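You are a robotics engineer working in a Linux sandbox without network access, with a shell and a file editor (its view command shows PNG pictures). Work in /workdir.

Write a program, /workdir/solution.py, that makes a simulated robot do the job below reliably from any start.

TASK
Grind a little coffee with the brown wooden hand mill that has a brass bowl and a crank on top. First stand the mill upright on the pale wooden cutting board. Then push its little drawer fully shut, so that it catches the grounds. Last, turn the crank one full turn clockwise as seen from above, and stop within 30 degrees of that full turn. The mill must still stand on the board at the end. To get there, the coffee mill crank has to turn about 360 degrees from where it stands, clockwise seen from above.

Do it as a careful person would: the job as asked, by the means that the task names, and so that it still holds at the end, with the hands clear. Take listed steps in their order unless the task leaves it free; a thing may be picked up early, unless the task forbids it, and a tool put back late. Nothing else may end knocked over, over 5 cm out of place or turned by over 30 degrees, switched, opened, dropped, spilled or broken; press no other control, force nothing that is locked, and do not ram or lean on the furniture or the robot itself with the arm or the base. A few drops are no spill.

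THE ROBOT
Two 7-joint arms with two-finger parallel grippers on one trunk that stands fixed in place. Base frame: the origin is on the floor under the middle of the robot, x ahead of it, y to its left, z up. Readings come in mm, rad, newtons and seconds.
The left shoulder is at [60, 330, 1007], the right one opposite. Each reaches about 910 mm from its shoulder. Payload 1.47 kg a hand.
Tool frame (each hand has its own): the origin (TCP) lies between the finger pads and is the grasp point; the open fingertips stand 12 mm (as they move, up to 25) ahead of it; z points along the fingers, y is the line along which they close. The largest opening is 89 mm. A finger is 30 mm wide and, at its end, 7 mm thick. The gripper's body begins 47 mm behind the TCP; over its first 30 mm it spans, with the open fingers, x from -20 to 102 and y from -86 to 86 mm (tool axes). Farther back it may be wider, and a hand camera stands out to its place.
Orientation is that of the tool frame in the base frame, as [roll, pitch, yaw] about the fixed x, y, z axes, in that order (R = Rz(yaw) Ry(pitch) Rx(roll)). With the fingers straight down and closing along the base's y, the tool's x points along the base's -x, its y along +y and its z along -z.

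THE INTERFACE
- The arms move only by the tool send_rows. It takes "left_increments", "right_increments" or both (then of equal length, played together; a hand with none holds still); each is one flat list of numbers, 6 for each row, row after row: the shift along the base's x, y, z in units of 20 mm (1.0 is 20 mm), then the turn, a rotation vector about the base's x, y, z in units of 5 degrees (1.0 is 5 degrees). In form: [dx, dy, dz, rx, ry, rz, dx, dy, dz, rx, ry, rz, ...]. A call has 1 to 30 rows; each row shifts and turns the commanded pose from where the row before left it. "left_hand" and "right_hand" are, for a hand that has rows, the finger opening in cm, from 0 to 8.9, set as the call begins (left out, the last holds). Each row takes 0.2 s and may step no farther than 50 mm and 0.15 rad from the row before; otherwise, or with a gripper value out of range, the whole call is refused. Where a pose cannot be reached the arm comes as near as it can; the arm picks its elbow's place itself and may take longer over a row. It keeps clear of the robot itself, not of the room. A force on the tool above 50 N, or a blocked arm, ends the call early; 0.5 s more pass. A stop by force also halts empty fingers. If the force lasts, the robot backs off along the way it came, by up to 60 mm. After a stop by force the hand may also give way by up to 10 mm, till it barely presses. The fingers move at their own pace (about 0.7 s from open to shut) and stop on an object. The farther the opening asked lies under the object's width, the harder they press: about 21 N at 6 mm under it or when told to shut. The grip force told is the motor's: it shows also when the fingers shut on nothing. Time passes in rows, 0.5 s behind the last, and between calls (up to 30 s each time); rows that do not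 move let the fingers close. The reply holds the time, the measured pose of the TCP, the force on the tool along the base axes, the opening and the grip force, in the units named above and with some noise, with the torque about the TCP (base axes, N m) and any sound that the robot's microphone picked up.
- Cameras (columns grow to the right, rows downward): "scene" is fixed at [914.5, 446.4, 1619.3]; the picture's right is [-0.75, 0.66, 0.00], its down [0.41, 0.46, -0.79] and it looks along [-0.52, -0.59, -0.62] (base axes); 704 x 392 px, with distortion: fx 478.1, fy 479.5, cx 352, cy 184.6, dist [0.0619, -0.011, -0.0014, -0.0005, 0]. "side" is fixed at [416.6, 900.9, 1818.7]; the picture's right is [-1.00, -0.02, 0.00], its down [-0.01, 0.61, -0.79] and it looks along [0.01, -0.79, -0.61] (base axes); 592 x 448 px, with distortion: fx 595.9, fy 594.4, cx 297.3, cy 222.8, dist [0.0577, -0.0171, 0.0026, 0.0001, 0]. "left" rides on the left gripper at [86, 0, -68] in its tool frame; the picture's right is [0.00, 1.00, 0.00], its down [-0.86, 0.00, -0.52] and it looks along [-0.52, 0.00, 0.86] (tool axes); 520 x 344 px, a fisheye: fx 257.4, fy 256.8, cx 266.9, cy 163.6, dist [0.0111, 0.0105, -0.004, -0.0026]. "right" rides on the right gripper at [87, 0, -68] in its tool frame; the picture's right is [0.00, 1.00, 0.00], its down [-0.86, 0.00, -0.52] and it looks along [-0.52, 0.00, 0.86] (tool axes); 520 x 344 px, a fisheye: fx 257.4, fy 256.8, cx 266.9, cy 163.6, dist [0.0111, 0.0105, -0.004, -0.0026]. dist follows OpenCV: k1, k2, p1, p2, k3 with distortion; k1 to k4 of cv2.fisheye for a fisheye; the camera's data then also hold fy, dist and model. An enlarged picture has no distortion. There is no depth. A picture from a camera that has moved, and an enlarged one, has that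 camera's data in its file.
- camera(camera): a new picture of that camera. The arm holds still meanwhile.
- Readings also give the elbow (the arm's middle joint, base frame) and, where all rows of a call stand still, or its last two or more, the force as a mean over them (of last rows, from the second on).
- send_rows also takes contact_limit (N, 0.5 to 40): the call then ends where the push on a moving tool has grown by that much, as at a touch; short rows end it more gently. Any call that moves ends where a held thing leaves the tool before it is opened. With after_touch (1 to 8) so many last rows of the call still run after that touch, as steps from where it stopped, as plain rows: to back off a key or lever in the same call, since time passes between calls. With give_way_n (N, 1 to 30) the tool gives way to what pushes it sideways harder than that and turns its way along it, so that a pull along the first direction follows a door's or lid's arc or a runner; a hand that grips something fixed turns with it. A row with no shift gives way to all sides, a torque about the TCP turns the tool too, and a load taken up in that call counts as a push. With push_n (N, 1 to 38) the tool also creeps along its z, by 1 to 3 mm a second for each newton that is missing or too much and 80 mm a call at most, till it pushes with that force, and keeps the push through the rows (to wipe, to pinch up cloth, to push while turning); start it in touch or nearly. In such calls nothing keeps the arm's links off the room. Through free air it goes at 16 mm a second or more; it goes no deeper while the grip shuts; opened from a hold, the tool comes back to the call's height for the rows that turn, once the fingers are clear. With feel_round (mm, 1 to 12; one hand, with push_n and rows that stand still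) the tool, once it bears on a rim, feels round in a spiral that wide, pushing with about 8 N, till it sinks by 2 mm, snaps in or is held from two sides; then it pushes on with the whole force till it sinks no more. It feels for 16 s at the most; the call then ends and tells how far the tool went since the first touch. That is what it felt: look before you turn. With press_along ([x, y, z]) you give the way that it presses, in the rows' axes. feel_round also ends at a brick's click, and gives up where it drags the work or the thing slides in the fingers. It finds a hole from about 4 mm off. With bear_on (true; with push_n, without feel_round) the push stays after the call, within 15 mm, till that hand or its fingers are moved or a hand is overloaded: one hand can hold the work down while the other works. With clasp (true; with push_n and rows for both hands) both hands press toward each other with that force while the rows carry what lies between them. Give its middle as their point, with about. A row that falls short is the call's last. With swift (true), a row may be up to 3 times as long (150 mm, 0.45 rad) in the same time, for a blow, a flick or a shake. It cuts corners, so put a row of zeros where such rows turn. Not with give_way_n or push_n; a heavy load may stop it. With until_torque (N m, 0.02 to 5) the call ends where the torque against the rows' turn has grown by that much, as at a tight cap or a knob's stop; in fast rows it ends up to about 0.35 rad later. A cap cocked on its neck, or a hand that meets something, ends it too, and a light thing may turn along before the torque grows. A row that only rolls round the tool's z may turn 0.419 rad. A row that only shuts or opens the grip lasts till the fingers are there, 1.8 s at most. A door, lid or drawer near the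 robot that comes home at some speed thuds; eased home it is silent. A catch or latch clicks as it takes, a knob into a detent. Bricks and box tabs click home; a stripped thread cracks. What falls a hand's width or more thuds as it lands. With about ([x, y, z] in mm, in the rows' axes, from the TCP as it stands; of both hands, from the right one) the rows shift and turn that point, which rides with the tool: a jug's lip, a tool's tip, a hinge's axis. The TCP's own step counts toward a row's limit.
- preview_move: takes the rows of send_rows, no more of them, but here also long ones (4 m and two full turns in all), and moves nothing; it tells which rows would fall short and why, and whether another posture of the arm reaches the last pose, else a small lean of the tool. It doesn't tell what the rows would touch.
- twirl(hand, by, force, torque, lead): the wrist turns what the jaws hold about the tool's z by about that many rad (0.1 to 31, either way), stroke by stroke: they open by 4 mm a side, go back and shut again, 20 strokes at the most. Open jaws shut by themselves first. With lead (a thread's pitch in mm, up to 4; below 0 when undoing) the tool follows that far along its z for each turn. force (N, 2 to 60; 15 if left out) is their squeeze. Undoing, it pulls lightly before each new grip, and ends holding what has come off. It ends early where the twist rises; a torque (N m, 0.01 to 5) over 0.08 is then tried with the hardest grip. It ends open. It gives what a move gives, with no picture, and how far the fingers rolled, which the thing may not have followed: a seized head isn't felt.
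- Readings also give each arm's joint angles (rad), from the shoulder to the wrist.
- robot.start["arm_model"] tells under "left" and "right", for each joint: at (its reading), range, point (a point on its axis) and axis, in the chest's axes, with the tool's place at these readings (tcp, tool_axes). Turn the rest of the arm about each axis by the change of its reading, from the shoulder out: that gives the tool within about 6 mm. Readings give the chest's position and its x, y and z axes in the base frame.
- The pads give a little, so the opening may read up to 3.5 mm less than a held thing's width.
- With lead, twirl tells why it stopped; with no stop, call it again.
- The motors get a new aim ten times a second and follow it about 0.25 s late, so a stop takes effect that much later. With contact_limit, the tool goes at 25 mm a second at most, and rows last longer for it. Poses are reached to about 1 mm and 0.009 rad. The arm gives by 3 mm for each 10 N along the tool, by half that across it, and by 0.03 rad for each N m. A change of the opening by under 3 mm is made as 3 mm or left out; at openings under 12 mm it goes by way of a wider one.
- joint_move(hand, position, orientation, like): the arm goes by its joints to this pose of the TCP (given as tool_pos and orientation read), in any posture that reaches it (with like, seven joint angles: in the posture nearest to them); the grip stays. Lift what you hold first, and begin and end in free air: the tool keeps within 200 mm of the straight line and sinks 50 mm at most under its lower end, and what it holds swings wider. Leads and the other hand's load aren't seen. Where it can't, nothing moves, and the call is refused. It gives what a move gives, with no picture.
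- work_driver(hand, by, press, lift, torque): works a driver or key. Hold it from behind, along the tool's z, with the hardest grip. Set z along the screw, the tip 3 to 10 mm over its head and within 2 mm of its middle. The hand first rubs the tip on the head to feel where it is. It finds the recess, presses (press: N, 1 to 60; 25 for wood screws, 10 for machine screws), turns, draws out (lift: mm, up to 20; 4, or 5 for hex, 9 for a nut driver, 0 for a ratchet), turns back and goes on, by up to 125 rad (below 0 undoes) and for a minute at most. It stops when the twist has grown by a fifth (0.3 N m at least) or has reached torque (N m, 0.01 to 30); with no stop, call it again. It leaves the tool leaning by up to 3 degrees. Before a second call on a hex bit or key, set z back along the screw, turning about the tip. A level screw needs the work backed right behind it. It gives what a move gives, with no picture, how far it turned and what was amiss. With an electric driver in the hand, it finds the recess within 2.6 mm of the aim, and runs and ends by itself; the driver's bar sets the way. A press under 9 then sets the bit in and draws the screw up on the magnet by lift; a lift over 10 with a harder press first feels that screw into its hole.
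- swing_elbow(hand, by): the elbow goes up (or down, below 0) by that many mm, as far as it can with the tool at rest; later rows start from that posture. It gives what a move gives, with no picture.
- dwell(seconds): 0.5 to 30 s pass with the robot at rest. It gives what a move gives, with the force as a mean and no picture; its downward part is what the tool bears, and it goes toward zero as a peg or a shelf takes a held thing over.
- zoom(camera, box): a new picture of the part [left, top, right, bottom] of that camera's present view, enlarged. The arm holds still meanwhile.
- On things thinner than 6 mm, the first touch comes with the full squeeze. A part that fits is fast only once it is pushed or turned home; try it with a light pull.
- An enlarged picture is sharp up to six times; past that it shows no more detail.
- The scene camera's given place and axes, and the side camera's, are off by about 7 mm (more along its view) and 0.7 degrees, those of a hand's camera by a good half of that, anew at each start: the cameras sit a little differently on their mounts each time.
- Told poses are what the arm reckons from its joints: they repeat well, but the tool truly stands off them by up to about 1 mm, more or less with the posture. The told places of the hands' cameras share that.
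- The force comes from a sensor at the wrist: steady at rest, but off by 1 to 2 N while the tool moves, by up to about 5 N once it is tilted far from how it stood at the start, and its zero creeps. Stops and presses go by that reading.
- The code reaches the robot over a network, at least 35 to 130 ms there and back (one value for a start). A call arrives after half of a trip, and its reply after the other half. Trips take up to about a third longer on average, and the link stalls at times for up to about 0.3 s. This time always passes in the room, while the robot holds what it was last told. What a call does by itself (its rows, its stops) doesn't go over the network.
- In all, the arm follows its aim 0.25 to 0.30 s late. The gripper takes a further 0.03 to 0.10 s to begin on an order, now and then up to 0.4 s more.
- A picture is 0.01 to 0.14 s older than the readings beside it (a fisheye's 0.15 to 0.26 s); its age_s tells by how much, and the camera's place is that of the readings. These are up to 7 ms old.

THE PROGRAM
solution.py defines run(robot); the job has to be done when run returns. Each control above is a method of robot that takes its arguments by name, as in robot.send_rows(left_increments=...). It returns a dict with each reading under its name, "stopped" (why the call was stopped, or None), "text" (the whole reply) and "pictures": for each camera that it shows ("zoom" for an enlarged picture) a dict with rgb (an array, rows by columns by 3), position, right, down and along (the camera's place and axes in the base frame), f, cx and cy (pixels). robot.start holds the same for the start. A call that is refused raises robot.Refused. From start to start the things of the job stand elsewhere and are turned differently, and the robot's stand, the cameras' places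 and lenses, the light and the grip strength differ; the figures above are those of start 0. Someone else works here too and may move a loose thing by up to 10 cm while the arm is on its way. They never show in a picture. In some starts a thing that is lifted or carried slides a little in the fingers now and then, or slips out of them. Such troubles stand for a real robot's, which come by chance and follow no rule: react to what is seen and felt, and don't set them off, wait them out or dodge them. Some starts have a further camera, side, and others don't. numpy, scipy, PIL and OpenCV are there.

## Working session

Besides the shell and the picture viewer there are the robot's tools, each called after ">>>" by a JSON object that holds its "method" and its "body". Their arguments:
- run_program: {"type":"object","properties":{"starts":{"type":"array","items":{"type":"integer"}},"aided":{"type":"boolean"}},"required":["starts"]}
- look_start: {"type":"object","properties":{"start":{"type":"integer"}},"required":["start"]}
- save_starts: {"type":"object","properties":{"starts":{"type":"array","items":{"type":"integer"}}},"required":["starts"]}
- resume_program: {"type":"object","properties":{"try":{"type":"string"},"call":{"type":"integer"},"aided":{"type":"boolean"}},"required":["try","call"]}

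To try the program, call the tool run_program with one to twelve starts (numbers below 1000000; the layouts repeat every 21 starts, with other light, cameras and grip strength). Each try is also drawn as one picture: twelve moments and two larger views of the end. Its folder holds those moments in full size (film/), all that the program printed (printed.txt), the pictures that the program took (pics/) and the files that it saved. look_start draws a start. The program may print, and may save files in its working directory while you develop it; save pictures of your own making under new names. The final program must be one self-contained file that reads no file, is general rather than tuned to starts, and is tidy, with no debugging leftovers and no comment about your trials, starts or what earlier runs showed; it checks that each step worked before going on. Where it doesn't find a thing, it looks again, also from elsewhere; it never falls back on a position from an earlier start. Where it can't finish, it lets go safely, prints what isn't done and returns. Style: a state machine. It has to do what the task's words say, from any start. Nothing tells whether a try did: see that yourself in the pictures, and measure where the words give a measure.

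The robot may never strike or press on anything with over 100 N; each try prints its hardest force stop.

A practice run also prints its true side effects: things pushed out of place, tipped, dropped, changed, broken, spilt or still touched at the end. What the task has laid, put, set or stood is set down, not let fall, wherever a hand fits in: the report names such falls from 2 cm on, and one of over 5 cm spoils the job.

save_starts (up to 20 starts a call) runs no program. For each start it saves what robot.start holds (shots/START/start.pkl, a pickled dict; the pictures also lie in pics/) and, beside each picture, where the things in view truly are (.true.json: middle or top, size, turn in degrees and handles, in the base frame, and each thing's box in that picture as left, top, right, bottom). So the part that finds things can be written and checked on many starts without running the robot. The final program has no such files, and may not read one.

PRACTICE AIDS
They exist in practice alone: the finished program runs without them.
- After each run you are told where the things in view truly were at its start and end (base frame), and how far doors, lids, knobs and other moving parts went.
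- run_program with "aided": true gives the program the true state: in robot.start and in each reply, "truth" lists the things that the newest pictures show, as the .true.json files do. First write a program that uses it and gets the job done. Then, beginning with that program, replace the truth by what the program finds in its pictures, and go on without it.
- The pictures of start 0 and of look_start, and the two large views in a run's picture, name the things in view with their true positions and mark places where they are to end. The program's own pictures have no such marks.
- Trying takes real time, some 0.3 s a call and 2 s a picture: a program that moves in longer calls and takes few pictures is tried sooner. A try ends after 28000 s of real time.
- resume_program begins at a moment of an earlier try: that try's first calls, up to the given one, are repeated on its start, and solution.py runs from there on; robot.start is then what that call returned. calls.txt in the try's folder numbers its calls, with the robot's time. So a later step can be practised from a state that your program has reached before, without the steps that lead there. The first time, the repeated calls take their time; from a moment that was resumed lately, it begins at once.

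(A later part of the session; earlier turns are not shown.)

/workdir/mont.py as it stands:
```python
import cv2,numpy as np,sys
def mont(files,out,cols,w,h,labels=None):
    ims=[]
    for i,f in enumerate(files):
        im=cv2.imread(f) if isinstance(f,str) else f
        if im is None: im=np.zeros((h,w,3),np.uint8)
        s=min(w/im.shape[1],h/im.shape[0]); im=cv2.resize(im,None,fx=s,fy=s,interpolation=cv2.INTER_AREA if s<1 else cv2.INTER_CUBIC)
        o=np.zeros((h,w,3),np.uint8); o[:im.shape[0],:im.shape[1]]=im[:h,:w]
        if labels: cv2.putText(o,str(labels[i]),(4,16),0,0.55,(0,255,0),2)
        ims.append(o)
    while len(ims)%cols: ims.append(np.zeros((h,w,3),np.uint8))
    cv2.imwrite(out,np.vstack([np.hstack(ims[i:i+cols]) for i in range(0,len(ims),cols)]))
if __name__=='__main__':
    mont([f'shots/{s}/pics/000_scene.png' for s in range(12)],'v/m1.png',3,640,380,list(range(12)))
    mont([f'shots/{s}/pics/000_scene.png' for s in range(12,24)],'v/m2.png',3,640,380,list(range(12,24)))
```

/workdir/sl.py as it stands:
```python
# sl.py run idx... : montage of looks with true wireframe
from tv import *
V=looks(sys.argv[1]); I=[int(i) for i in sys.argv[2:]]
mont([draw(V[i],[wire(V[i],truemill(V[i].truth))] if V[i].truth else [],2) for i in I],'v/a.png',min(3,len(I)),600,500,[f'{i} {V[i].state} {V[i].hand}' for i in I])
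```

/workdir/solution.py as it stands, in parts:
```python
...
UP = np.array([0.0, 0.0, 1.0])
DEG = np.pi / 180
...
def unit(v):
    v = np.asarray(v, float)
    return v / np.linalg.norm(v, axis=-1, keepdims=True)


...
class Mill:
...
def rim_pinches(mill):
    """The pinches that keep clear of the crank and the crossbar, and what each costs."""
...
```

```bash
cd /workdir && head -36 runs/009_start0/log.txt | cut -c1-200; echo; head -62 runs/009_start1/log.txt | cut -c1-190
```

```text
SURVEY left turned 0
  #1 joint left n=0 t=4 p [ 520.2  190.  1289.8] F [ 0.1 -0.2  0.2] w 88.9 q [ 0.4 -0.4 -0.   1.8 -0.3  1.1  0.5]  
  #2 joint right n=0 t=8 p [ 520.2 -190.1 1289.7] F [ 0.  -0.4  2.2] w 88.9 q [ 0.4 -0.4  0.   1.8 -0.3  1.1  0.4]  
 look1 board (array([ 685.6, -174.6]), 167) err [ 1.6  0.4 -0. ] [0.6] NEW
 look1 mill [ 615.4   68.4  934.7 -165.7    0.    53.2    0.5] err [ 0.4  0.4 -0.3 -0.7  0.   3.2  0.5] [0.58] 
DECIDE left turned 0
REACH left turned 0
 plan left cost 4.8 bearing -165 lean -30 goal [ 686. -175.  944.] yaw -103
  #5 joint right n=0 t=29 p [ 400.  -430.3 1289.8] F [ 0.4 -1.8  2.1] w 88.9 q [-0.8 -0.6 -0.   2.   0.9  1.5 -1.3]  
  #6 joint left n=0 t=30 p [ 461.7  141.1 1244.8] F [ 0.  -0.2 -0.1] w 88.9 q [ 0.4 -0.6  0.   2.1  0.   0.9 -0. ]  
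 look2 mill [ 612.7   67.7  934.8 -165.5    0.    50.2   -0.3] err [-2.3 -0.3 -0.2 -0.5  0.   0.2 -0.3] [0.63] 
  #8 send_ left n=3 t=34 p [ 461.9  141.1 1244.9] F [-0.1 -0.2  0. ] w 31.7 q [ 0.4 -0.6  0.   2.1  0.   0.9 -0. ]  
  #9 send_ left n=9 t=44 p [ 662.1  101.  1122.9] F [ 0.2 -0.4 -0.2] w 31.7 q [ 0.4  0.5 -0.3  1.1  0.7  1.5 -0.9]  
 look3 mill [ 614.4   68.7  934.8 -165.3    0.    49.1   -0.4] err [-0.6  0.7 -0.2 -0.3  0.  -0.9 -0.4] [0.7] 
  #11 send_ left n=13 t=49 p [ 653.    95.9 1079.3] F [ 0.1 -0.2 -0.2] w 31.7 q [ 0.5  0.4 -0.4  1.3  0.7  1.4 -1. ]  
 look4 mill [ 614.7   68.9  934.7 -165.1    0.    48.6   -0.5] err [-0.3  0.9 -0.3 -0.1  0.  -1.4 -0.5] [0.61] 
LIFT left turned -1
  #13 dwell [0.1, -0.3, -0.2] [0.4, -2.0, 2.1]
  #14 send_ left n=3 t=54 p [ 652.6   94.5 1080.1] F [-1.6 -1.8  1. ] w 8.3 q [ 0.5  0.4 -0.4  1.3  0.7  1.4 -1. ]  
  #15 send_ left n=9 t=56 p [ 652.6   95.7 1104. ] F [ 0.3 -0.1 -7. ] w 8.3 q [ 0.5  0.4 -0.4  1.2  0.7  1.4 -0.9]  
  #16 dwell [0.4, -0.2, -6.4] [0.4, -1.9, 2.1]
CARRY left turned -1
 look5 held False [ 614.8   60.5  957.2 -163.9    2.2   49.4    5. ] err [-15.2  -2.5  22.2  -4.9 -10.8  -0.5   4.9] 0.48 slid [1.5 1.6 0.7] [-0.3  0.1 -0. ]
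SET_DOWN left turned -1
  #18 send_ left n=30 t=59 p [ 653.2   96.1 1103.6] F [ 0.4 -0.5 -5.9] w 8.3 q [ 0.4  0.4 -0.4  1.2  0.7  1.4 -0.9] stopped in row 5 (left hand): the force on the tool changed by as much as was asked;
  follow False, rest [ -0.4  -0.2 -31.5] [-0.1 -0.2  0.1]
LET_GO left turned -1
  #19 send_ left n=3 t=60 p [ 653.7   97.3 1105.6] F [2.1 1.8 0. ] w 32.8 q [ 0.4  0.4 -0.4  1.2  0.7  1.4 -1. ]  
  #20 send_ left n=5 t=62 p [ 663.1  102.2 1146.5] F [-0.1 -0.4 -0.3] w 32.0 q [ 0.4  0.5 -0.4  1.   0.8  1.6 -0.9]  
  #21 send_ left n=9 t=65 p [ 459.5  142.6 1245.9] F [ 0.  -0.3  0.2] w 32.0 q [ 0.5 -0.6 -0.   2.1 -0.   0.9  0. ]  
INSPECT left turned -1
 look6 mill None err None [0.39, 0.34, 0.3, 0.27] [ 633.    61.   935.  -157.     0.    50.    -2.4]
SURVEY left turned -1
  #23 joint left n=0 t=72 p [ 519.8  190.4 1289.8] F [ 0.   0.3 -0.3] w 32.0 q [ 0.4 -0.4  0.   1.8 -0.3  1.1  0.4]  
  #24 send_ left n=3 t=73 p [ 519.9  189.9 1290.1] F [ 0.  -0.1 -0.1] w 88.9 q [ 0.4 -0.4  0.   1.8 -0.3  1.1  0.5]  
  #25 joint right n=0 t=76 p [ 520.5 -189.2 1289.6] F [ 0.  -0.9  2. ] w 88.9 q [ 0.4 -0.4  0.   1.8 -0.3  1.1  0.5]  

SURVEY left turned 0
  #1 joint left n=0 t=4 p [ 520.   190.3 1290.2] F [-0.1  0.  -0.3] w 88.8 q [ 0.4 -0.4  0.   1.8 -0.3  1.1  0.5]  
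  #2 joint right n=0 t=8 p [ 520.2 -189.7 1289.9] F [-0.2 -0.6  0.3] w 88.8 q [ 0.4 -0.4 -0.   1.8 -0.3  1.1  0.5]  
 look1 board (array([ 683.4, -183.1]), 149) err [ 1.4  0.9 -0. ] [0.96] NEW
 look1 mill [662.6  12.  935.    2.5   0.   48.8  -0.2] err [ 0.6  0.   0.   0.5  0.  -1.2 -0.2] [0.64] 
DECIDE left turned 0
REACH left turned 0
 plan right cost 2.1 bearing -150 lean 10 goal [ 683. -183.  944.] yaw -31
  #5 joint left n=0 t=30 p [ 399.9  430.1 1289.8] F [-0.3  0.1 -0.3] w 88.8 q [-0.8 -0.6 -0.   2.   0.9  1.5 -1.3]  
  #6 joint right n=0 t=31 p [ 514.4  -71.9 1245. ] F [ 0.1  0.  -0.7] w 88.8 q [ 0.5 -0.3  0.   1.9  0.   0.9 -0. ]  
 look2 mill [662.7  13.1 935.    2.7   0.   49.4  -0.3] err [ 0.7  1.1  0.   0.7  0.  -0.6 -0.3] [0.74] 
  #8 send_ right n=3 t=34 p [ 514.4  -72.  1245. ] F [ 0.2  0.1 -0.6] w 32.0 q [ 0.5 -0.3  0.   1.9  0.   0.9  0. ]  
  #9 send_ right n=17 t=42 p [ 611.5  -18.8 1122.4] F [ 0.4 -0.1  0.6] w 31.6 q [ 0.6  0.4  0.   1.2 -0.2  1.3 -1.5]  
 look3 mill [663.5  11.9 935.1   2.4   0.   48.2   1.9] err [ 1.5 -0.1  0.1  0.4  0.  -1.8  1.9] [0.72] 
  #11 send_ right n=13 t=47 p [ 621.8  -12.8 1078.4] F [-0.2 -0.3  0.3] w 32.0 q [ 0.6  0.4  0.   1.3 -0.2  1.2 -1.5]  
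 look4 mill [ 662.7   12.7  935.1    2.4    0.    47.9 -132. ] err [   0.7    0.7    0.1    0.4    0.    -2.1 -132. ] [0.72] 
  #13 send_ right n=5 t=50 p [ 612.5  -19.4 1122.1] F [ 0.  -0.1  0.2] w 32.0 q [ 0.6  0.4  0.   1.2 -0.2  1.3 -1.5]  
  #14 send_ right n=16 t=54 p [ 515.6  -71.8 1245. ] F [-0.1 -0.1 -0.6] w 31.6 q [ 0.5 -0.3  0.   1.8  0.   0.9 -0. ]  
INSPECT right turned -132
 look5 mill [663.1  11.2 935.    2.7   0.   49.5  -0.4] err [ 1.1 -0.8  0.   0.7  0.  -0.5 -0.4] [0.67] 
DECIDE right turned -0
REACH right turned -0
 plan right cost 2.0 bearing -150 lean 10 goal [ 683. -183.  944.] yaw -31
 look6 mill [662.7  11.9 935.    2.7   0.   49.4  -0.3] err [ 0.7 -0.1 -0.   0.7  0.  -0.6 -0.3] [0.7] 
  #17 send_ right n=3 t=62 p [ 515.7  -71.5 1245.3] F [ 0.3  0.1 -0.3] w 31.6 q [ 0.5 -0.3  0.   1.8  0.   0.9 -0. ]  
  #18 send_ right n=17 t=70 p [ 611.3  -20.1 1121.6] F [-0.1 -0.2  0.4] w 31.6 q [ 0.6  0.3 -0.   1.2 -0.2  1.3 -1.5]  
 look7 mill [662.7  11.9 934.9   2.5   0.   48.    1.8] err [ 0.7 -0.1 -0.1  0.5  0.  -2.   1.8] [0.73] 
  #20 send_ right n=13 t=75 p [ 621.   -13.3 1079.2] F [-0.2 -0.4  0.3] w 31.6 q [ 0.6  0.4 -0.   1.3 -0.2  1.2 -1.5]  
 look8 mill [ 662.8   11.9  935.     2.4    0.    47.8 -129.3] err [   0.8   -0.1    0.     0.4    0.    -2.2 -129.3] [0.73] 
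  #22 send_ right n=5 t=78 p [ 611.6  -19.4 1121.3] F [ 0.  -0.5  0.6] w 31.6 q [ 0.6  0.3  0.   1.2 -0.2  1.3 -1.5]  
  #23 send_ right n=17 t=82 p [ 514.4  -71.9 1245.9] F [ 0.2  0.1 -0.6] w 32.0 q [ 0.5 -0.3  0.   1.8  0.   0.9 -0. ]  
INSPECT right turned -129
 look9 mill [663.5  11.  935.    2.4   0.   49.7  -0.4] err [ 1.5 -1.   0.   0.4  0.  -0.3 -0.4] [0.64] 
DECIDE right turned -0
REACH right turned -0
 plan right cost 2.0 bearing -150 lean 10 goal [ 683. -183.  944.] yaw -31
 look10 mill [662.5  12.2 935.    2.7   0.   49.3  -0.3] err [ 0.5  0.2  0.   0.7  0.  -0.7 -0.3] [0.7] 
  #26 send_ right n=3 t=90 p [ 514.9  -71.7 1245.7] F [ 0.3  0.1 -0.5] w 31.6 q [ 0.5 -0.3  0.   1.8  0.   0.9 -0. ]  
  #27 send_ right n=17 t=98 p [ 611.8  -20.4 1121.8] F [ 0.  -0.3  0.6] w 32.0 q [ 0.6  0.3 -0.   1.2 -0.2  1.3 -1.5]  
 look11 mill [662.9  12.6 935.2   2.4   0.   48.3   1.9] err [ 0.9  0.6  0.2  0.4  0.  -1.7  1.9] [0.73] 
  #29 send_ right n=13 t=103 p [ 621.1  -12.2 1078.6] F [-0.4 -0.3  0.4] w 31.6 q [ 0.6  0.4 -0.   1.3 -0.2  1.2 -1.5]  
 look12 mill [662.9  12.1 935.1   2.3   0.   48.1  -4.2] err [ 0.9  0.1  0.1  0.3  0.  -1.9 -4.2] [0.69] 
LIFT right turned -4
  #31 dwell [-0.3, -0.1, -0.6] [-0.6, -0.3, 0.2]
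  #32 send_ right n=3 t=108 p [ 621.1  -11.6 1079.3] F [2.3 1.4 1.3] w 8.5 q [ 0.6  0.4 -0.   1.3 -0.2  1.2 -1.5]  
  #33 send_ right n=8 t=110 p [ 621.1  -12.7 1101.7] F [-0.1 -0.2 -7.9] w 8.5 q [ 0.6  0.4 -0.   1.2 -0.2  1.3 -1.5]  
  #34 dwell [-0.3, -0.3, -0.6] [0.0, -0.1, -8.1]
CARRY right turned -4
 look13 held True [660.9   7.8 957.    1.6   0.9  47.4  -4.9] err [ 0.9 -1.2  2.   0.6 -0.1 -2.7 -4.9] 0.69 slid [0.6 1.7 0.4] [ 0.5 -0.1  0.9]
 look14 board (array([ 683.4, -183.1]), 149) err [ 1.4  0.9 -0. ] [0.81] same
  #37 send_ right n=16 t=115 p [ 629.5 -111.8 1099.5] F [-0.3 -0.3 -7.5] w 8.8 q [ 0.5  0.3 -0.1  1.4 -0.2  1.2 -1.3]  
CARRY right turned -4
 look15 held True [ 673.2 -102.9  955.4  -16.7    0.7   46.9    4.4] err [-0.8 -0.9  2.4  0.3 -0.3 -3.2  4.4] 0.72 slid [1.2 1.3 0.1] [ 1.3 -0.8  0.4]
 look16 board (array([ 683.4, -183.1]), 149) err [ 1.4  0.9 -0. ] [1.0] same
  #40 send_ right n=11 t=118 p [ 636.7 -181.  1098. ] F [ 0.1 -0.4 -7. ] w 8.8 q [ 0.5  0.2 -0.1  1.5 -0.2  1.2 -1.1]  
CARRY right turned -4
 look17 held True [ 681.1 -184.2  953.4  -30.9    1.1   47.1    0.4] err [-0.9 -1.2  2.4  0.1  0.1 -3.   0.4] 0.75 slid [0.5 0.7 0.3] [ 2.  -1.6  0.1]
 look18 board (array([ 683.4, -183.1]), 149) err [ 1.4  0.9 -0. ] [0.75] same
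SET_DOWN right turned -4
  #43 send_ right n=2 t=121 p [ 636.7 -180.6 1095.3] F [-0.4 -0.2 -7.3] w 8.8 q [ 0.5  0.2 -0.1  1.5 -0.2  1.2 -1.1]  
  #44 send_ right n=25 t=124 p [ 636.8 -180.7 1088.3] F [ 0.2 -0.3 -3.5] w 8.8 q [ 0.5  0.2 -0.1  1.5 -0.2  1.2 -1.1] stopped in row 12 (right hand): the force on the tool changed by as much
  follow False, rest [ -0.1   0.1 -17.3] [-0.1  0.5 -0.1]
```

```bash
cd /workdir && sed -n '63,125p' runs/009_start1/log.txt | cut -c1-170; python sl.py runs/009_start0 4 5 6 && cp v/a.png v/b.png && python sl.py runs/009_start1 4 19 20 21 22 23 && python -c "
import cv2,numpy as np
cv2.imwrite('v/a.png',np.vstack([cv2.imread('v/b.png'),cv2.imread('v/a.png')]))"
```

```text
LET_GO right turned -4
  #45 send_ right n=3 t=126 p [ 637.2 -180.4 1087.3] F [-0.3 -0.5  0.9] w 31.6 q [ 0.5  0.2 -0.1  1.5 -0.2  1.2 -1.1]  
  #46 send_ right n=5 t=128 p [ 624.9 -179.3 1131.5] F [-0.2 -0.6  0.7] w 31.6 q [ 0.5  0.2 -0.1  1.4 -0.2  1.3 -1.1]  
  #47 send_ right n=14 t=131 p [ 519.3 -222.7 1244.4] F [-0.1 -0.4 -0.3] w 31.6 q [ 0.3 -0.5 -0.1  2.  -0.   0.9  0. ]  
INSPECT right turned -4
 look19 mill [ 687.5 -183.   935.2  -31.1    0.    51.3   -4.1] err [ 4.5 -0.  -8.8 -0.1  0.   1.3 -4.1] [0.57] 
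 look19 board (array([ 683.4, -183.1]), 149) err [ 1.4  0.9 -0. ] [0.83] same
DECIDE right turned -4
SHUT_DRAWER right turned -4
  #49 send_ right n=3 t=135 p [ 519.4 -222.7 1244.7] F [ 0.1 -0.1  0.1] w 0.0 q [ 0.3 -0.5 -0.1  2.  -0.   0.9  0. ]  
  #50 send_ right n=12 t=148 p [ 593.2 -328.9  981.1] F [ 0.   0.2 -1.1] w 0.0 q [ 0.5  0.1 -0.7  2.   0.8  1.  -0.9]  
 look20 mill None err None [0.44, 0.35, 0.4, 0.38] [ 683. -183.  944.  -31.    0.   50.    0.]
  #52 send_ right n=12 t=156 p [ 521.1 -221.6 1244.9] F [0.  0.  0.1] w 0.0 q [ 0.4 -0.5 -0.1  2.  -0.1  0.9  0.1]  
INSPECT right turned -4
 look21 mill [ 688.1 -183.3  935.2  -31.     0.    51.2   -4.4] err [ 5.1 -0.3 -8.8  0.   0.   1.2 -4.4] [0.55] 
 look21 board (array([ 683.4, -183.1]), 149) err [ 1.4  0.9 -0. ] [0.87] same
DECIDE right turned -4
SHUT_DRAWER right turned -4
  #54 send_ right n=3 t=159 p [ 521.6 -221.9 1244.5] F [ 0.3 -0.4 -0.6] w 0.0 q [ 0.4 -0.5 -0.1  2.  -0.1  0.9  0.1]  
  #55 send_ right n=12 t=173 p [ 594.6 -328.8  980.3] F [ 0.   0.2 -1.2] w 0.0 q [ 0.5  0.1 -0.7  2.   0.8  1.  -0.9]  
 look22 mill [ 657.2 -195.9  935.   -31.9    0.    16.7   -4.4] err [-25.8 -12.9  -9.   -0.9   0.  -33.3  -4.4] [0.41, 0.39, 0.52] 
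  #57 send_ right n=11 t=179 p [ 490.2 -233.9 1245.5] F [ 0.1 -0.3  0.3] w 0.0 q [ 0.4 -0.6 -0.1  2.1 -0.1  1.   0.1]  
INSPECT right turned -4
 look23 mill [ 691.  -180.2  935.2  -30.7    0.    55.3   -0. ] err [ 8.   2.8 -8.8  0.3  0.   5.3 -0. ] [0.36, 0.52] 
 look23 board (array([ 683.4, -183.1]), 149) err [ 1.4  0.9 -0. ] [0.9] same
DECIDE right turned 0
SHUT_DRAWER right turned 0
INSPECT right turned 0
  #59 joint right n=0 t=184 p [ 525.  -220.  1245.1] F [ 0.2 -0.1 -0.4] w 0.0 q [ 0.2 -0.4  0.   2.  -0.   0.9  0. ]  
 look24 mill [ 688.9 -180.8  935.1  -30.8    0.    54.1    0.6] err [ 5.9  2.2 -8.9  0.2  0.   4.1  0.6] [0.55] 
 look24 board (array([ 683.4, -183.1]), 149) err [ 1.4  0.9 -0. ] [0.87] same
DECIDE right turned 1
SHUT_DRAWER right turned 1
  #61 send_ right n=3 t=187 p [ 525.8 -219.8 1244.9] F [0.  0.  0.3] w 0.0 q [ 0.2 -0.4  0.   2.  -0.   0.9  0. ]  
  #62 send_ right n=12 t=200 p [ 594.2 -329.   980.7] F [ 0.2  0.4 -1.9] w 0.0 q [ 0.3  0.1 -0.5  2.   0.8  1.  -0.9]  
 look25 mill None err None [0.43, 0.38, 0.49, 0.41] [ 683. -183.  944.  -31.    0.   50.    0.]
  #64 send_ right n=12 t=208 p [ 522.8 -220.6 1245.6] F [ 0.5  0.  -0.1] w 0.0 q [ 0.2 -0.4  0.   2.   0.   0.9 -0. ]  
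INSPECT right turned 1
 look26 mill [ 689.2 -180.   935.2  -30.8    0.    54.     0.6] err [ 6.2  3.  -8.8  0.2  0.   4.   0.6] [0.56] 
 look26 board (array([ 683.4, -183.1]), 149) err [ 1.4  0.9 -0. ] [0.94] same
DECIDE right turned 1
SHUT_DRAWER right turned 1
  #66 send_ right n=3 t=211 p [ 522.8 -220.3 1245.2] F [ 0.4 -0.2  0. ] w 0.0 q [ 0.2 -0.4  0.   2.   0.   0.9 -0. ]  
  #67 send_ right n=12 t=225 p [ 594.8 -329.5  979.7] F [-0.1  0.4 -1.5] w 0.0 q [ 0.3  0.1 -0.5  2.   0.8  1.  -0.9]  
 look27 mill [ 656.5 -195.9  934.9  -31.7    0.    16.6    0.6] err [-26.5 -12.9  -9.1  -0.7   0.  -33.4   0.6] [0.33, 0.42, 0.5] 
  #69 send_ right n=11 t=231 p [ 490.5 -232.8 1245.1] F [ 0.1 -0.4  0. ] w 0.0 q [ 0.3 -0.6 -0.   2.1 -0.   1.   0. ]  
INSPECT right turned 1
 look28 mill [ 688.8 -182.6  935.2  -31.3    0.    52.3   -2.9] err [ 5.8  0.4 -8.8 -0.3  0.   2.3 -2.9] [0.36, 0.59] 
 look28 board (array([ 681.5, -186.4]), 148) err [-0.5 -2.4 -1.4] [0.9] NEW
DECIDE right turned -3
SHUT_DRAWER right turned -3
INSPECT right turned -3
  #71 joint right n=0 t=235 p [ 523.3 -221.1 1244.5] F [ 0.5  0.  -0.3] w 0.0 q [ 0.2 -0.4  0.   2.  -0.   0.9  0. ]  
 look29 mill [ 684.2 -183.8  943.9  -31.5    0.    49.    -1.3] err [ 1.2 -0.8 -0.1 -0.5  0.  -1.  -1.3] [0.69] 
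 look29 board (array([ 681.5, -186.4]), 148) err [-0.5 -2.4 -1.4] [0.85] same
DECIDE right turned -1
SHUT_DRAWER right turned -1
  #73 send_ right n=3 t=238 p [ 523.3 -221.5 1245.5] F [ 0.1 -0.1  0. ] w 0.0 q [ 0.2 -0.4  0.   2.  -0.   0.9  0. ]  
  #74 send_ right n=11 t=251 p [ 590.4 -327.2  988.8] F [-0.2  0.  -1.5] w 0.0 q [ 0.3  0.1 -0.5  2.   0.8  1.  -0.8]  
 look30 mill [ 684.3 -182.3  943.7  -31.5    0.    49.2   -1.3] err [ 1.3  0.7 -0.3 -0.5  0.  -0.8 -1.3] [0.8, 0.34] 
  #76 send_ right n=17 t=258 p [ 621.7 -274.4  989. ] F [-0.9 -2.  -0.9] w 0.0 q [ 0.4  0.1 -0.5  2.   0.8  0.9 -0.8]  
  #77 send_ right n=8 t=260 p [ 627.2 -265.3  989.4] F [-1.9 -2.5 -0.4] w 0.0 q [ 0.4  0.1 -0.5  1.9  0.8  0.9 -0.7]  
  #78 send_ right n=5 t=262 p [ 605.9 -299.7  988.9] F [ 0.5  0.1 -1.5] w 0.0 q [ 0.3  0.1 -0.5  2.   0.8  0.9 -0.8]  
```

View /workdir/v/a.png

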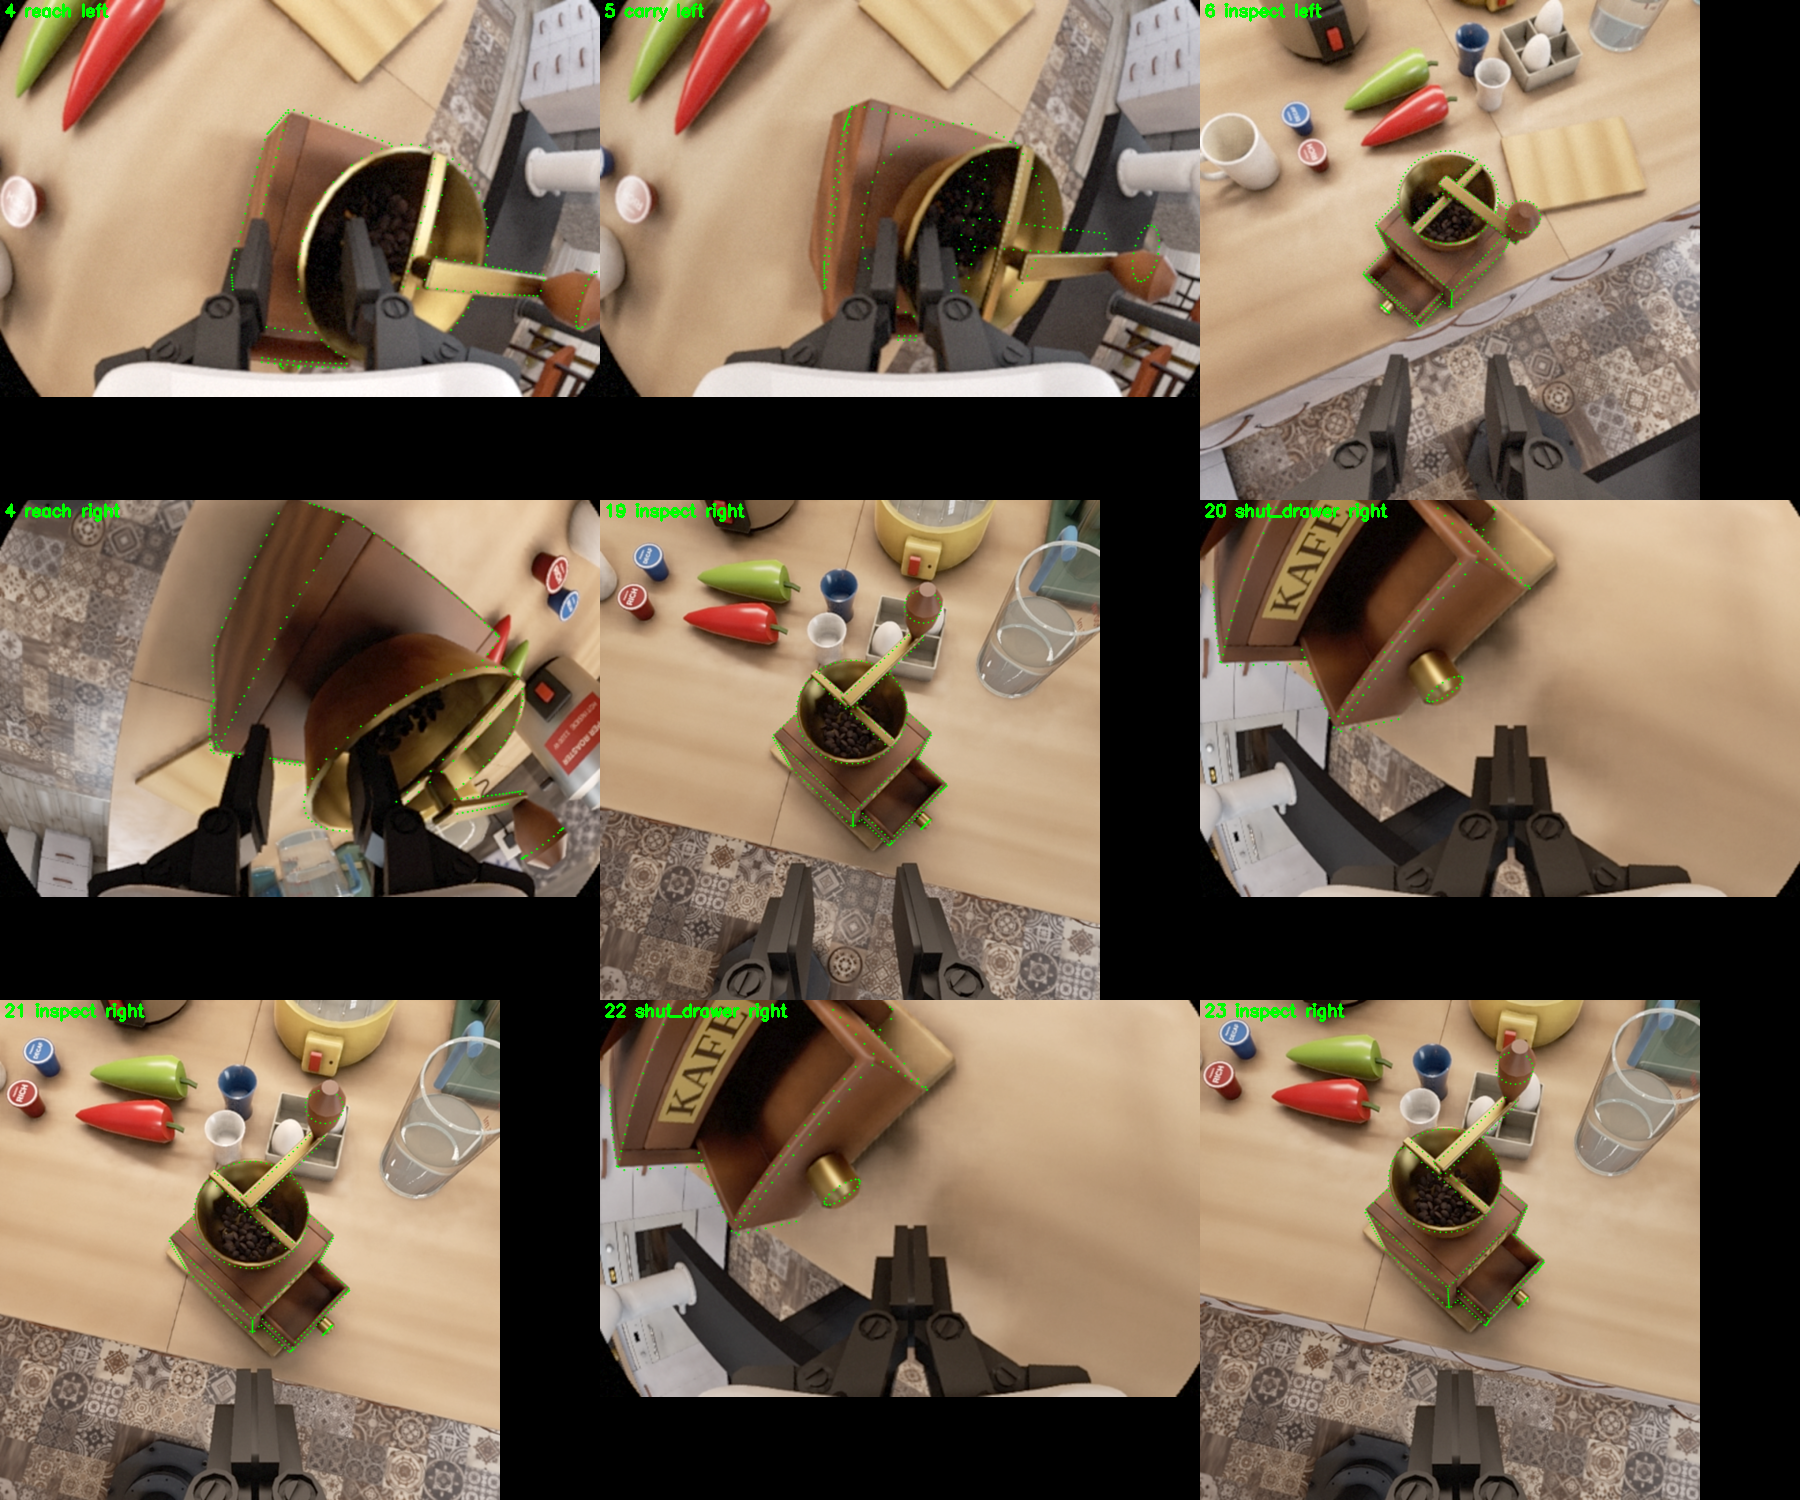

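```bash
cd /workdir
python - <<'EOF'
from tv import *
st=pickle.load(open('shots/7/start.pkl','rb')); print([k for k in st]); print(len(st.get('text','')), [l for l in st.get('text','').split('\n') if 'N' in l][:5])
m=Mill(np.eye(4),50,0); P,c=rim_pinches(m); D={}
for p in P:
    out=unit(p[:3,1]*[1,1,0])*np.sign(p[:2,1]@p[:2,3]); D.setdefault(round(np.arcsin(p[:3,2]@np.cross(UP,out))/DEG),[]).append((round(np.arctan2(out[1],out[0])/DEG)%360,int(np.sign(p[:2,1]@p[:2,3]))))
for k in sorted(D): print(k,D[k])
EOF
cat > exp5.py <<'EOF'
def run(robot):
    r=robot.send_rows(left_increments=[0.]*18,right_increments=[0.]*18,left_hand=0,right_hand=0)
    print('GRIP',r['left_finger_force'],r['right_finger_force'])
EOF
cp exp5.py solution.py
```

```text
['stopped', 'text', 'time', 'left_tool_pos', 'left_orientation', 'left_wrist_force', 'left_moment', 'left_width', 'left_finger_force', 'left_joint angles', 'left_elbow', 'right_tool_pos', 'right_orientation', 'right_wrist_force', 'right_moment', 'right_width', 'right_finger_force', 'right_joint angles', 'right_elbow', 'chest position', 'chest axes', 'pictures', 'arm_model']
692 []
-40 [(150, 1), (150, -1), (165, 1), (165, -1), (180, 1), (180, -1), (195, 1), (195, -1)]
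-30 [(150, 1), (150, -1), (165, 1), (165, -1), (180, 1), (180, -1), (195, 1), (195, -1), (210, 1), (210, -1)]
-20 [(150, 1), (150, -1), (165, 1), (165, -1), (180, 1), (180, -1), (195, 1), (195, -1), (210, 1), (210, -1)]
-10 [(150, 1), (150, -1), (165, 1), (165, -1), (180, 1), (180, -1), (195, 1), (195, -1), (210, 1), (210, -1)]
0 [(150, 1), (150, -1), (165, 1), (165, -1), (180, 1), (180, -1), (195, 1), (195, -1), (210, 1), (210, -1)]
10 [(150, 1), (150, -1), (165, 1), (165, -1), (180, 1), (180, -1), (195, 1), (195, -1), (210, 1), (210, -1)]
20 [(150, 1), (150, -1), (165, 1), (165, -1), (180, 1), (180, -1), (195, 1), (195, -1), (210, 1), (210, -1)]
30 [(150, 1), (150, -1), (165, 1), (165, -1), (180, 1), (180, -1), (195, 1), (195, -1), (210, 1), (210, -1)]
40 [(165, 1), (165, -1), (180, 1), (180, -1), (195, 1), (195, -1), (210, 1), (210, -1)]
```

>>> {"method": "run_program", "body": {"starts": [0,7,28,49,70,91,112,133], "aided": true}}

```text
start 0: the program ran to its end; ended at 2 s after 1 calls; force stops 0; side effects: none; picture: runs/010_start0/film.png
truly, at the start (base frame, mm): hand coffee mill middle [615.0, 68.0, 1009.0], turned -165.0 degrees; fruit board middle [684.0, -175.0, 939.0], turned -13.0 degrees; coffee mill drawer middle [600.0, 126.0, 964.0], slid to 50.0 (shut 0.0, open 70.0); coffee mill crank middle [552.0, 51.0, 1119.0], turned to 0.0 degrees (shut 0.0, open 360.0)
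truly, at the end (base frame, mm): hand coffee mill middle [615.0, 68.0, 1009.0], turned -165.0 degrees; fruit board middle [684.0, -175.0, 939.0], turned -13.0 degrees; coffee mill drawer middle [600.0, 126.0, 964.0], slid to 50.0 (shut 0.0, open 70.0); coffee mill crank middle [552.0, 51.0, 1119.0], turned to 0.0 degrees (shut 0.0, open 360.0)
truly, parts that move: coffee mill drawer slides from 0 (shut) to 70 (open) mm: 50 at the start, 50 to 50 on the way, 50 at the end; coffee mill crank turns from 0 (shut) to 360 (open) degrees: 0 at the start, 0 to 0 on the way, 0 at the end
GRIP 17.3 16.7

start 7: the program ran to its end; ended at 2 s after 1 calls; force stops 0; side effects: none; picture: runs/010_start7/film.png
truly, at the start (base frame, mm): hand coffee mill middle [613.0, 176.0, 1009.0], turned -87.0 degrees; fruit board middle [576.0, -95.0, 939.0], turned -97.0 degrees; coffee mill drawer middle [553.0, 173.0, 964.0], slid to 50.0 (shut 0.0, open 70.0); coffee mill crank middle [617.0, 111.0, 1119.0], turned to -0.0 degrees (shut 0.0, open 360.0)
truly, at the end (base frame, mm): hand coffee mill middle [613.0, 176.0, 1009.0], turned -87.0 degrees; fruit board middle [576.0, -95.0, 939.0], turned -97.0 degrees; coffee mill drawer middle [553.0, 173.0, 964.0], slid to 50.0 (shut 0.0, open 70.0); coffee mill crank middle [617.0, 111.0, 1119.0], turned to -0.0 degrees (shut 0.0, open 360.0)
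truly, parts that move: coffee mill drawer slides from 0 (shut) to 70 (open) mm: 50 at the start, 50 to 50 on the way, 50 at the end; coffee mill crank turns from 0 (shut) to 360 (open) degrees: -0 at the start, -0 to -0 on the way, -0 at the end
GRIP 19.0 23.1

start 28: the program ran to its end; ended at 2 s after 1 calls; force stops 0; side effects: none; picture: runs/010_start28/film.png
truly, at the start (base frame, mm): hand coffee mill middle [613.0, 176.0, 1009.0], turned -87.0 degrees; fruit board middle [576.0, -95.0, 939.0], turned -97.0 degrees; coffee mill drawer middle [553.0, 173.0, 964.0], slid to 50.0 (shut 0.0, open 70.0); coffee mill crank middle [617.0, 111.0, 1119.0], turned to -0.0 degrees (shut 0.0, open 360.0)
truly, at the end (base frame, mm): hand coffee mill middle [613.0, 176.0, 1009.0], turned -87.0 degrees; fruit board middle [576.0, -95.0, 939.0], turned -97.0 degrees; coffee mill drawer middle [553.0, 173.0, 964.0], slid to 50.0 (shut 0.0, open 70.0); coffee mill crank middle [617.0, 111.0, 1119.0], turned to -0.0 degrees (shut 0.0, open 360.0)
truly, parts that move: coffee mill drawer slides from 0 (shut) to 70 (open) mm: 50 at the start, 50 to 50 on the way, 50 at the end; coffee mill crank turns from 0 (shut) to 360 (open) degrees: -0 at the start, -0 to -0 on the way, -0 at the end
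GRIP 22.5 22.5

start 49: the program ran to its end; ended at 2 s after 1 calls; force stops 0; side effects: none; picture: runs/010_start49/film.png
truly, at the start (base frame, mm): hand coffee mill middle [613.0, 176.0, 1009.0], turned -87.0 degrees; fruit board middle [576.0, -95.0, 939.0], turned -97.0 degrees; coffee mill drawer middle [553.0, 173.0, 964.0], slid to 50.0 (shut 0.0, open 70.0); coffee mill crank middle [617.0, 111.0, 1119.0], turned to -0.0 degrees (shut 0.0, open 360.0)
truly, at the end (base frame, mm): hand coffee mill middle [613.0, 176.0, 1009.0], turned -87.0 degrees; fruit board middle [576.0, -95.0, 939.0], turned -97.0 degrees; coffee mill drawer middle [553.0, 173.0, 964.0], slid to 50.0 (shut 0.0, open 70.0); coffee mill crank middle [617.0, 111.0, 1119.0], turned to -0.0 degrees (shut 0.0, open 360.0)
truly, parts that move: coffee mill drawer slides from 0 (shut) to 70 (open) mm: 50 at the start, 50 to 50 on the way, 50 at the end; coffee mill crank turns from 0 (shut) to 360 (open) degrees: -0 at the start, -0 to -0 on the way, -0 at the end
GRIP 22.5 22.7

start 70: the program ran to its end; ended at 2 s after 1 calls; force stops 0; side effects: none; picture: runs/010_start70/film.png
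truly, at the start (base frame, mm): hand coffee mill middle [613.0, 176.0, 1009.0], turned -87.0 degrees; fruit board middle [576.0, -95.0, 939.0], turned -97.0 degrees; coffee mill drawer middle [553.0, 173.0, 964.0], slid to 50.0 (shut 0.0, open 70.0); coffee mill crank middle [617.0, 111.0, 1119.0], turned to -0.0 degrees (shut 0.0, open 360.0)
truly, at the end (base frame, mm): hand coffee mill middle [613.0, 176.0, 1009.0], turned -87.0 degrees; fruit board middle [576.0, -95.0, 939.0], turned -97.0 degrees; coffee mill drawer middle [553.0, 173.0, 964.0], slid to 50.0 (shut 0.0, open 70.0); coffee mill crank middle [617.0, 111.0, 1119.0], turned to -0.0 degrees (shut 0.0, open 360.0)
truly, parts that move: coffee mill drawer slides from 0 (shut) to 70 (open) mm: 50 at the start, 50 to 50 on the way, 50 at the end; coffee mill crank turns from 0 (shut) to 360 (open) degrees: -0 at the start, -0 to -0 on the way, -0 at the end
GRIP 23.0 22.6

start 91: the program ran to its end; ended at 2 s after 1 calls; force stops 0; side effects: none; picture: runs/010_start91/film.png
truly, at the start (base frame, mm): hand coffee mill middle [613.0, 176.0, 1009.0], turned -87.0 degrees; fruit board middle [576.0, -95.0, 939.0], turned -97.0 degrees; coffee mill drawer middle [553.0, 173.0, 964.0], slid to 50.0 (shut 0.0, open 70.0); coffee mill crank middle [617.0, 111.0, 1119.0], turned to -0.0 degrees (shut 0.0, open 360.0)
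truly, at the end (base frame, mm): hand coffee mill middle [613.0, 176.0, 1009.0], turned -87.0 degrees; fruit board middle [576.0, -95.0, 939.0], turned -97.0 degrees; coffee mill drawer middle [553.0, 173.0, 964.0], slid to 50.0 (shut 0.0, open 70.0); coffee mill crank middle [617.0, 111.0, 1119.0], turned to -0.0 degrees (shut 0.0, open 360.0)
truly, parts that move: coffee mill drawer slides from 0 (shut) to 70 (open) mm: 50 at the start, 50 to 50 on the way, 50 at the end; coffee mill crank turns from 0 (shut) to 360 (open) degrees: -0 at the start, -0 to -0 on the way, -0 at the end
GRIP 22.2 22.6

start 112: the program ran to its end; ended at 2 s after 1 calls; force stops 0; side effects: none; picture: runs/010_start112/film.png
truly, at the start (base frame, mm): hand coffee mill middle [613.0, 176.0, 1009.0], turned -87.0 degrees; fruit board middle [576.0, -95.0, 939.0], turned -97.0 degrees; coffee mill drawer middle [553.0, 173.0, 964.0], slid to 50.0 (shut 0.0, open 70.0); coffee mill crank middle [617.0, 111.0, 1119.0], turned to -0.0 degrees (shut 0.0, open 360.0)
truly, at the end (base frame, mm): hand coffee mill middle [613.0, 176.0, 1009.0], turned -87.0 degrees; fruit board middle [576.0, -95.0, 939.0], turned -97.0 degrees; coffee mill drawer middle [553.0, 173.0, 964.0], slid to 50.0 (shut 0.0, open 70.0); coffee mill crank middle [617.0, 111.0, 1119.0], turned to -0.0 degrees (shut 0.0, open 360.0)
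truly, parts that move: coffee mill drawer slides from 0 (shut) to 70 (open) mm: 50 at the start, 50 to 50 on the way, 50 at the end; coffee mill crank turns from 0 (shut) to 360 (open) degrees: -0 at the start, -0 to -0 on the way, -0 at the end
GRIP 22.5 22.4

start 133: the program ran to its end; ended at 2 s after 1 calls; force stops 0; side effects: none; picture: runs/010_start133/film.png
truly, at the start (base frame, mm): hand coffee mill middle [613.0, 176.0, 1009.0], turned -87.0 degrees; fruit board middle [576.0, -95.0, 939.0], turned -97.0 degrees; coffee mill drawer middle [553.0, 173.0, 964.0], slid to 50.0 (shut 0.0, open 70.0); coffee mill crank middle [617.0, 111.0, 1119.0], turned to -0.0 degrees (shut 0.0, open 360.0)
truly, at the end (base frame, mm): hand coffee mill middle [613.0, 176.0, 1009.0], turned -87.0 degrees; fruit board middle [576.0, -95.0, 939.0], turned -97.0 degrees; coffee mill drawer middle [553.0, 173.0, 964.0], slid to 50.0 (shut 0.0, open 70.0); coffee mill crank middle [617.0, 111.0, 1119.0], turned to -0.0 degrees (shut 0.0, open 360.0)
truly, parts that move: coffee mill drawer slides from 0 (shut) to 70 (open) mm: 50 at the start, 50 to 50 on the way, 50 at the end; coffee mill crank turns from 0 (shut) to 360 (open) degrees: -0 at the start, -0 to -0 on the way, -0 at the end
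GRIP 16.9 18.9
```

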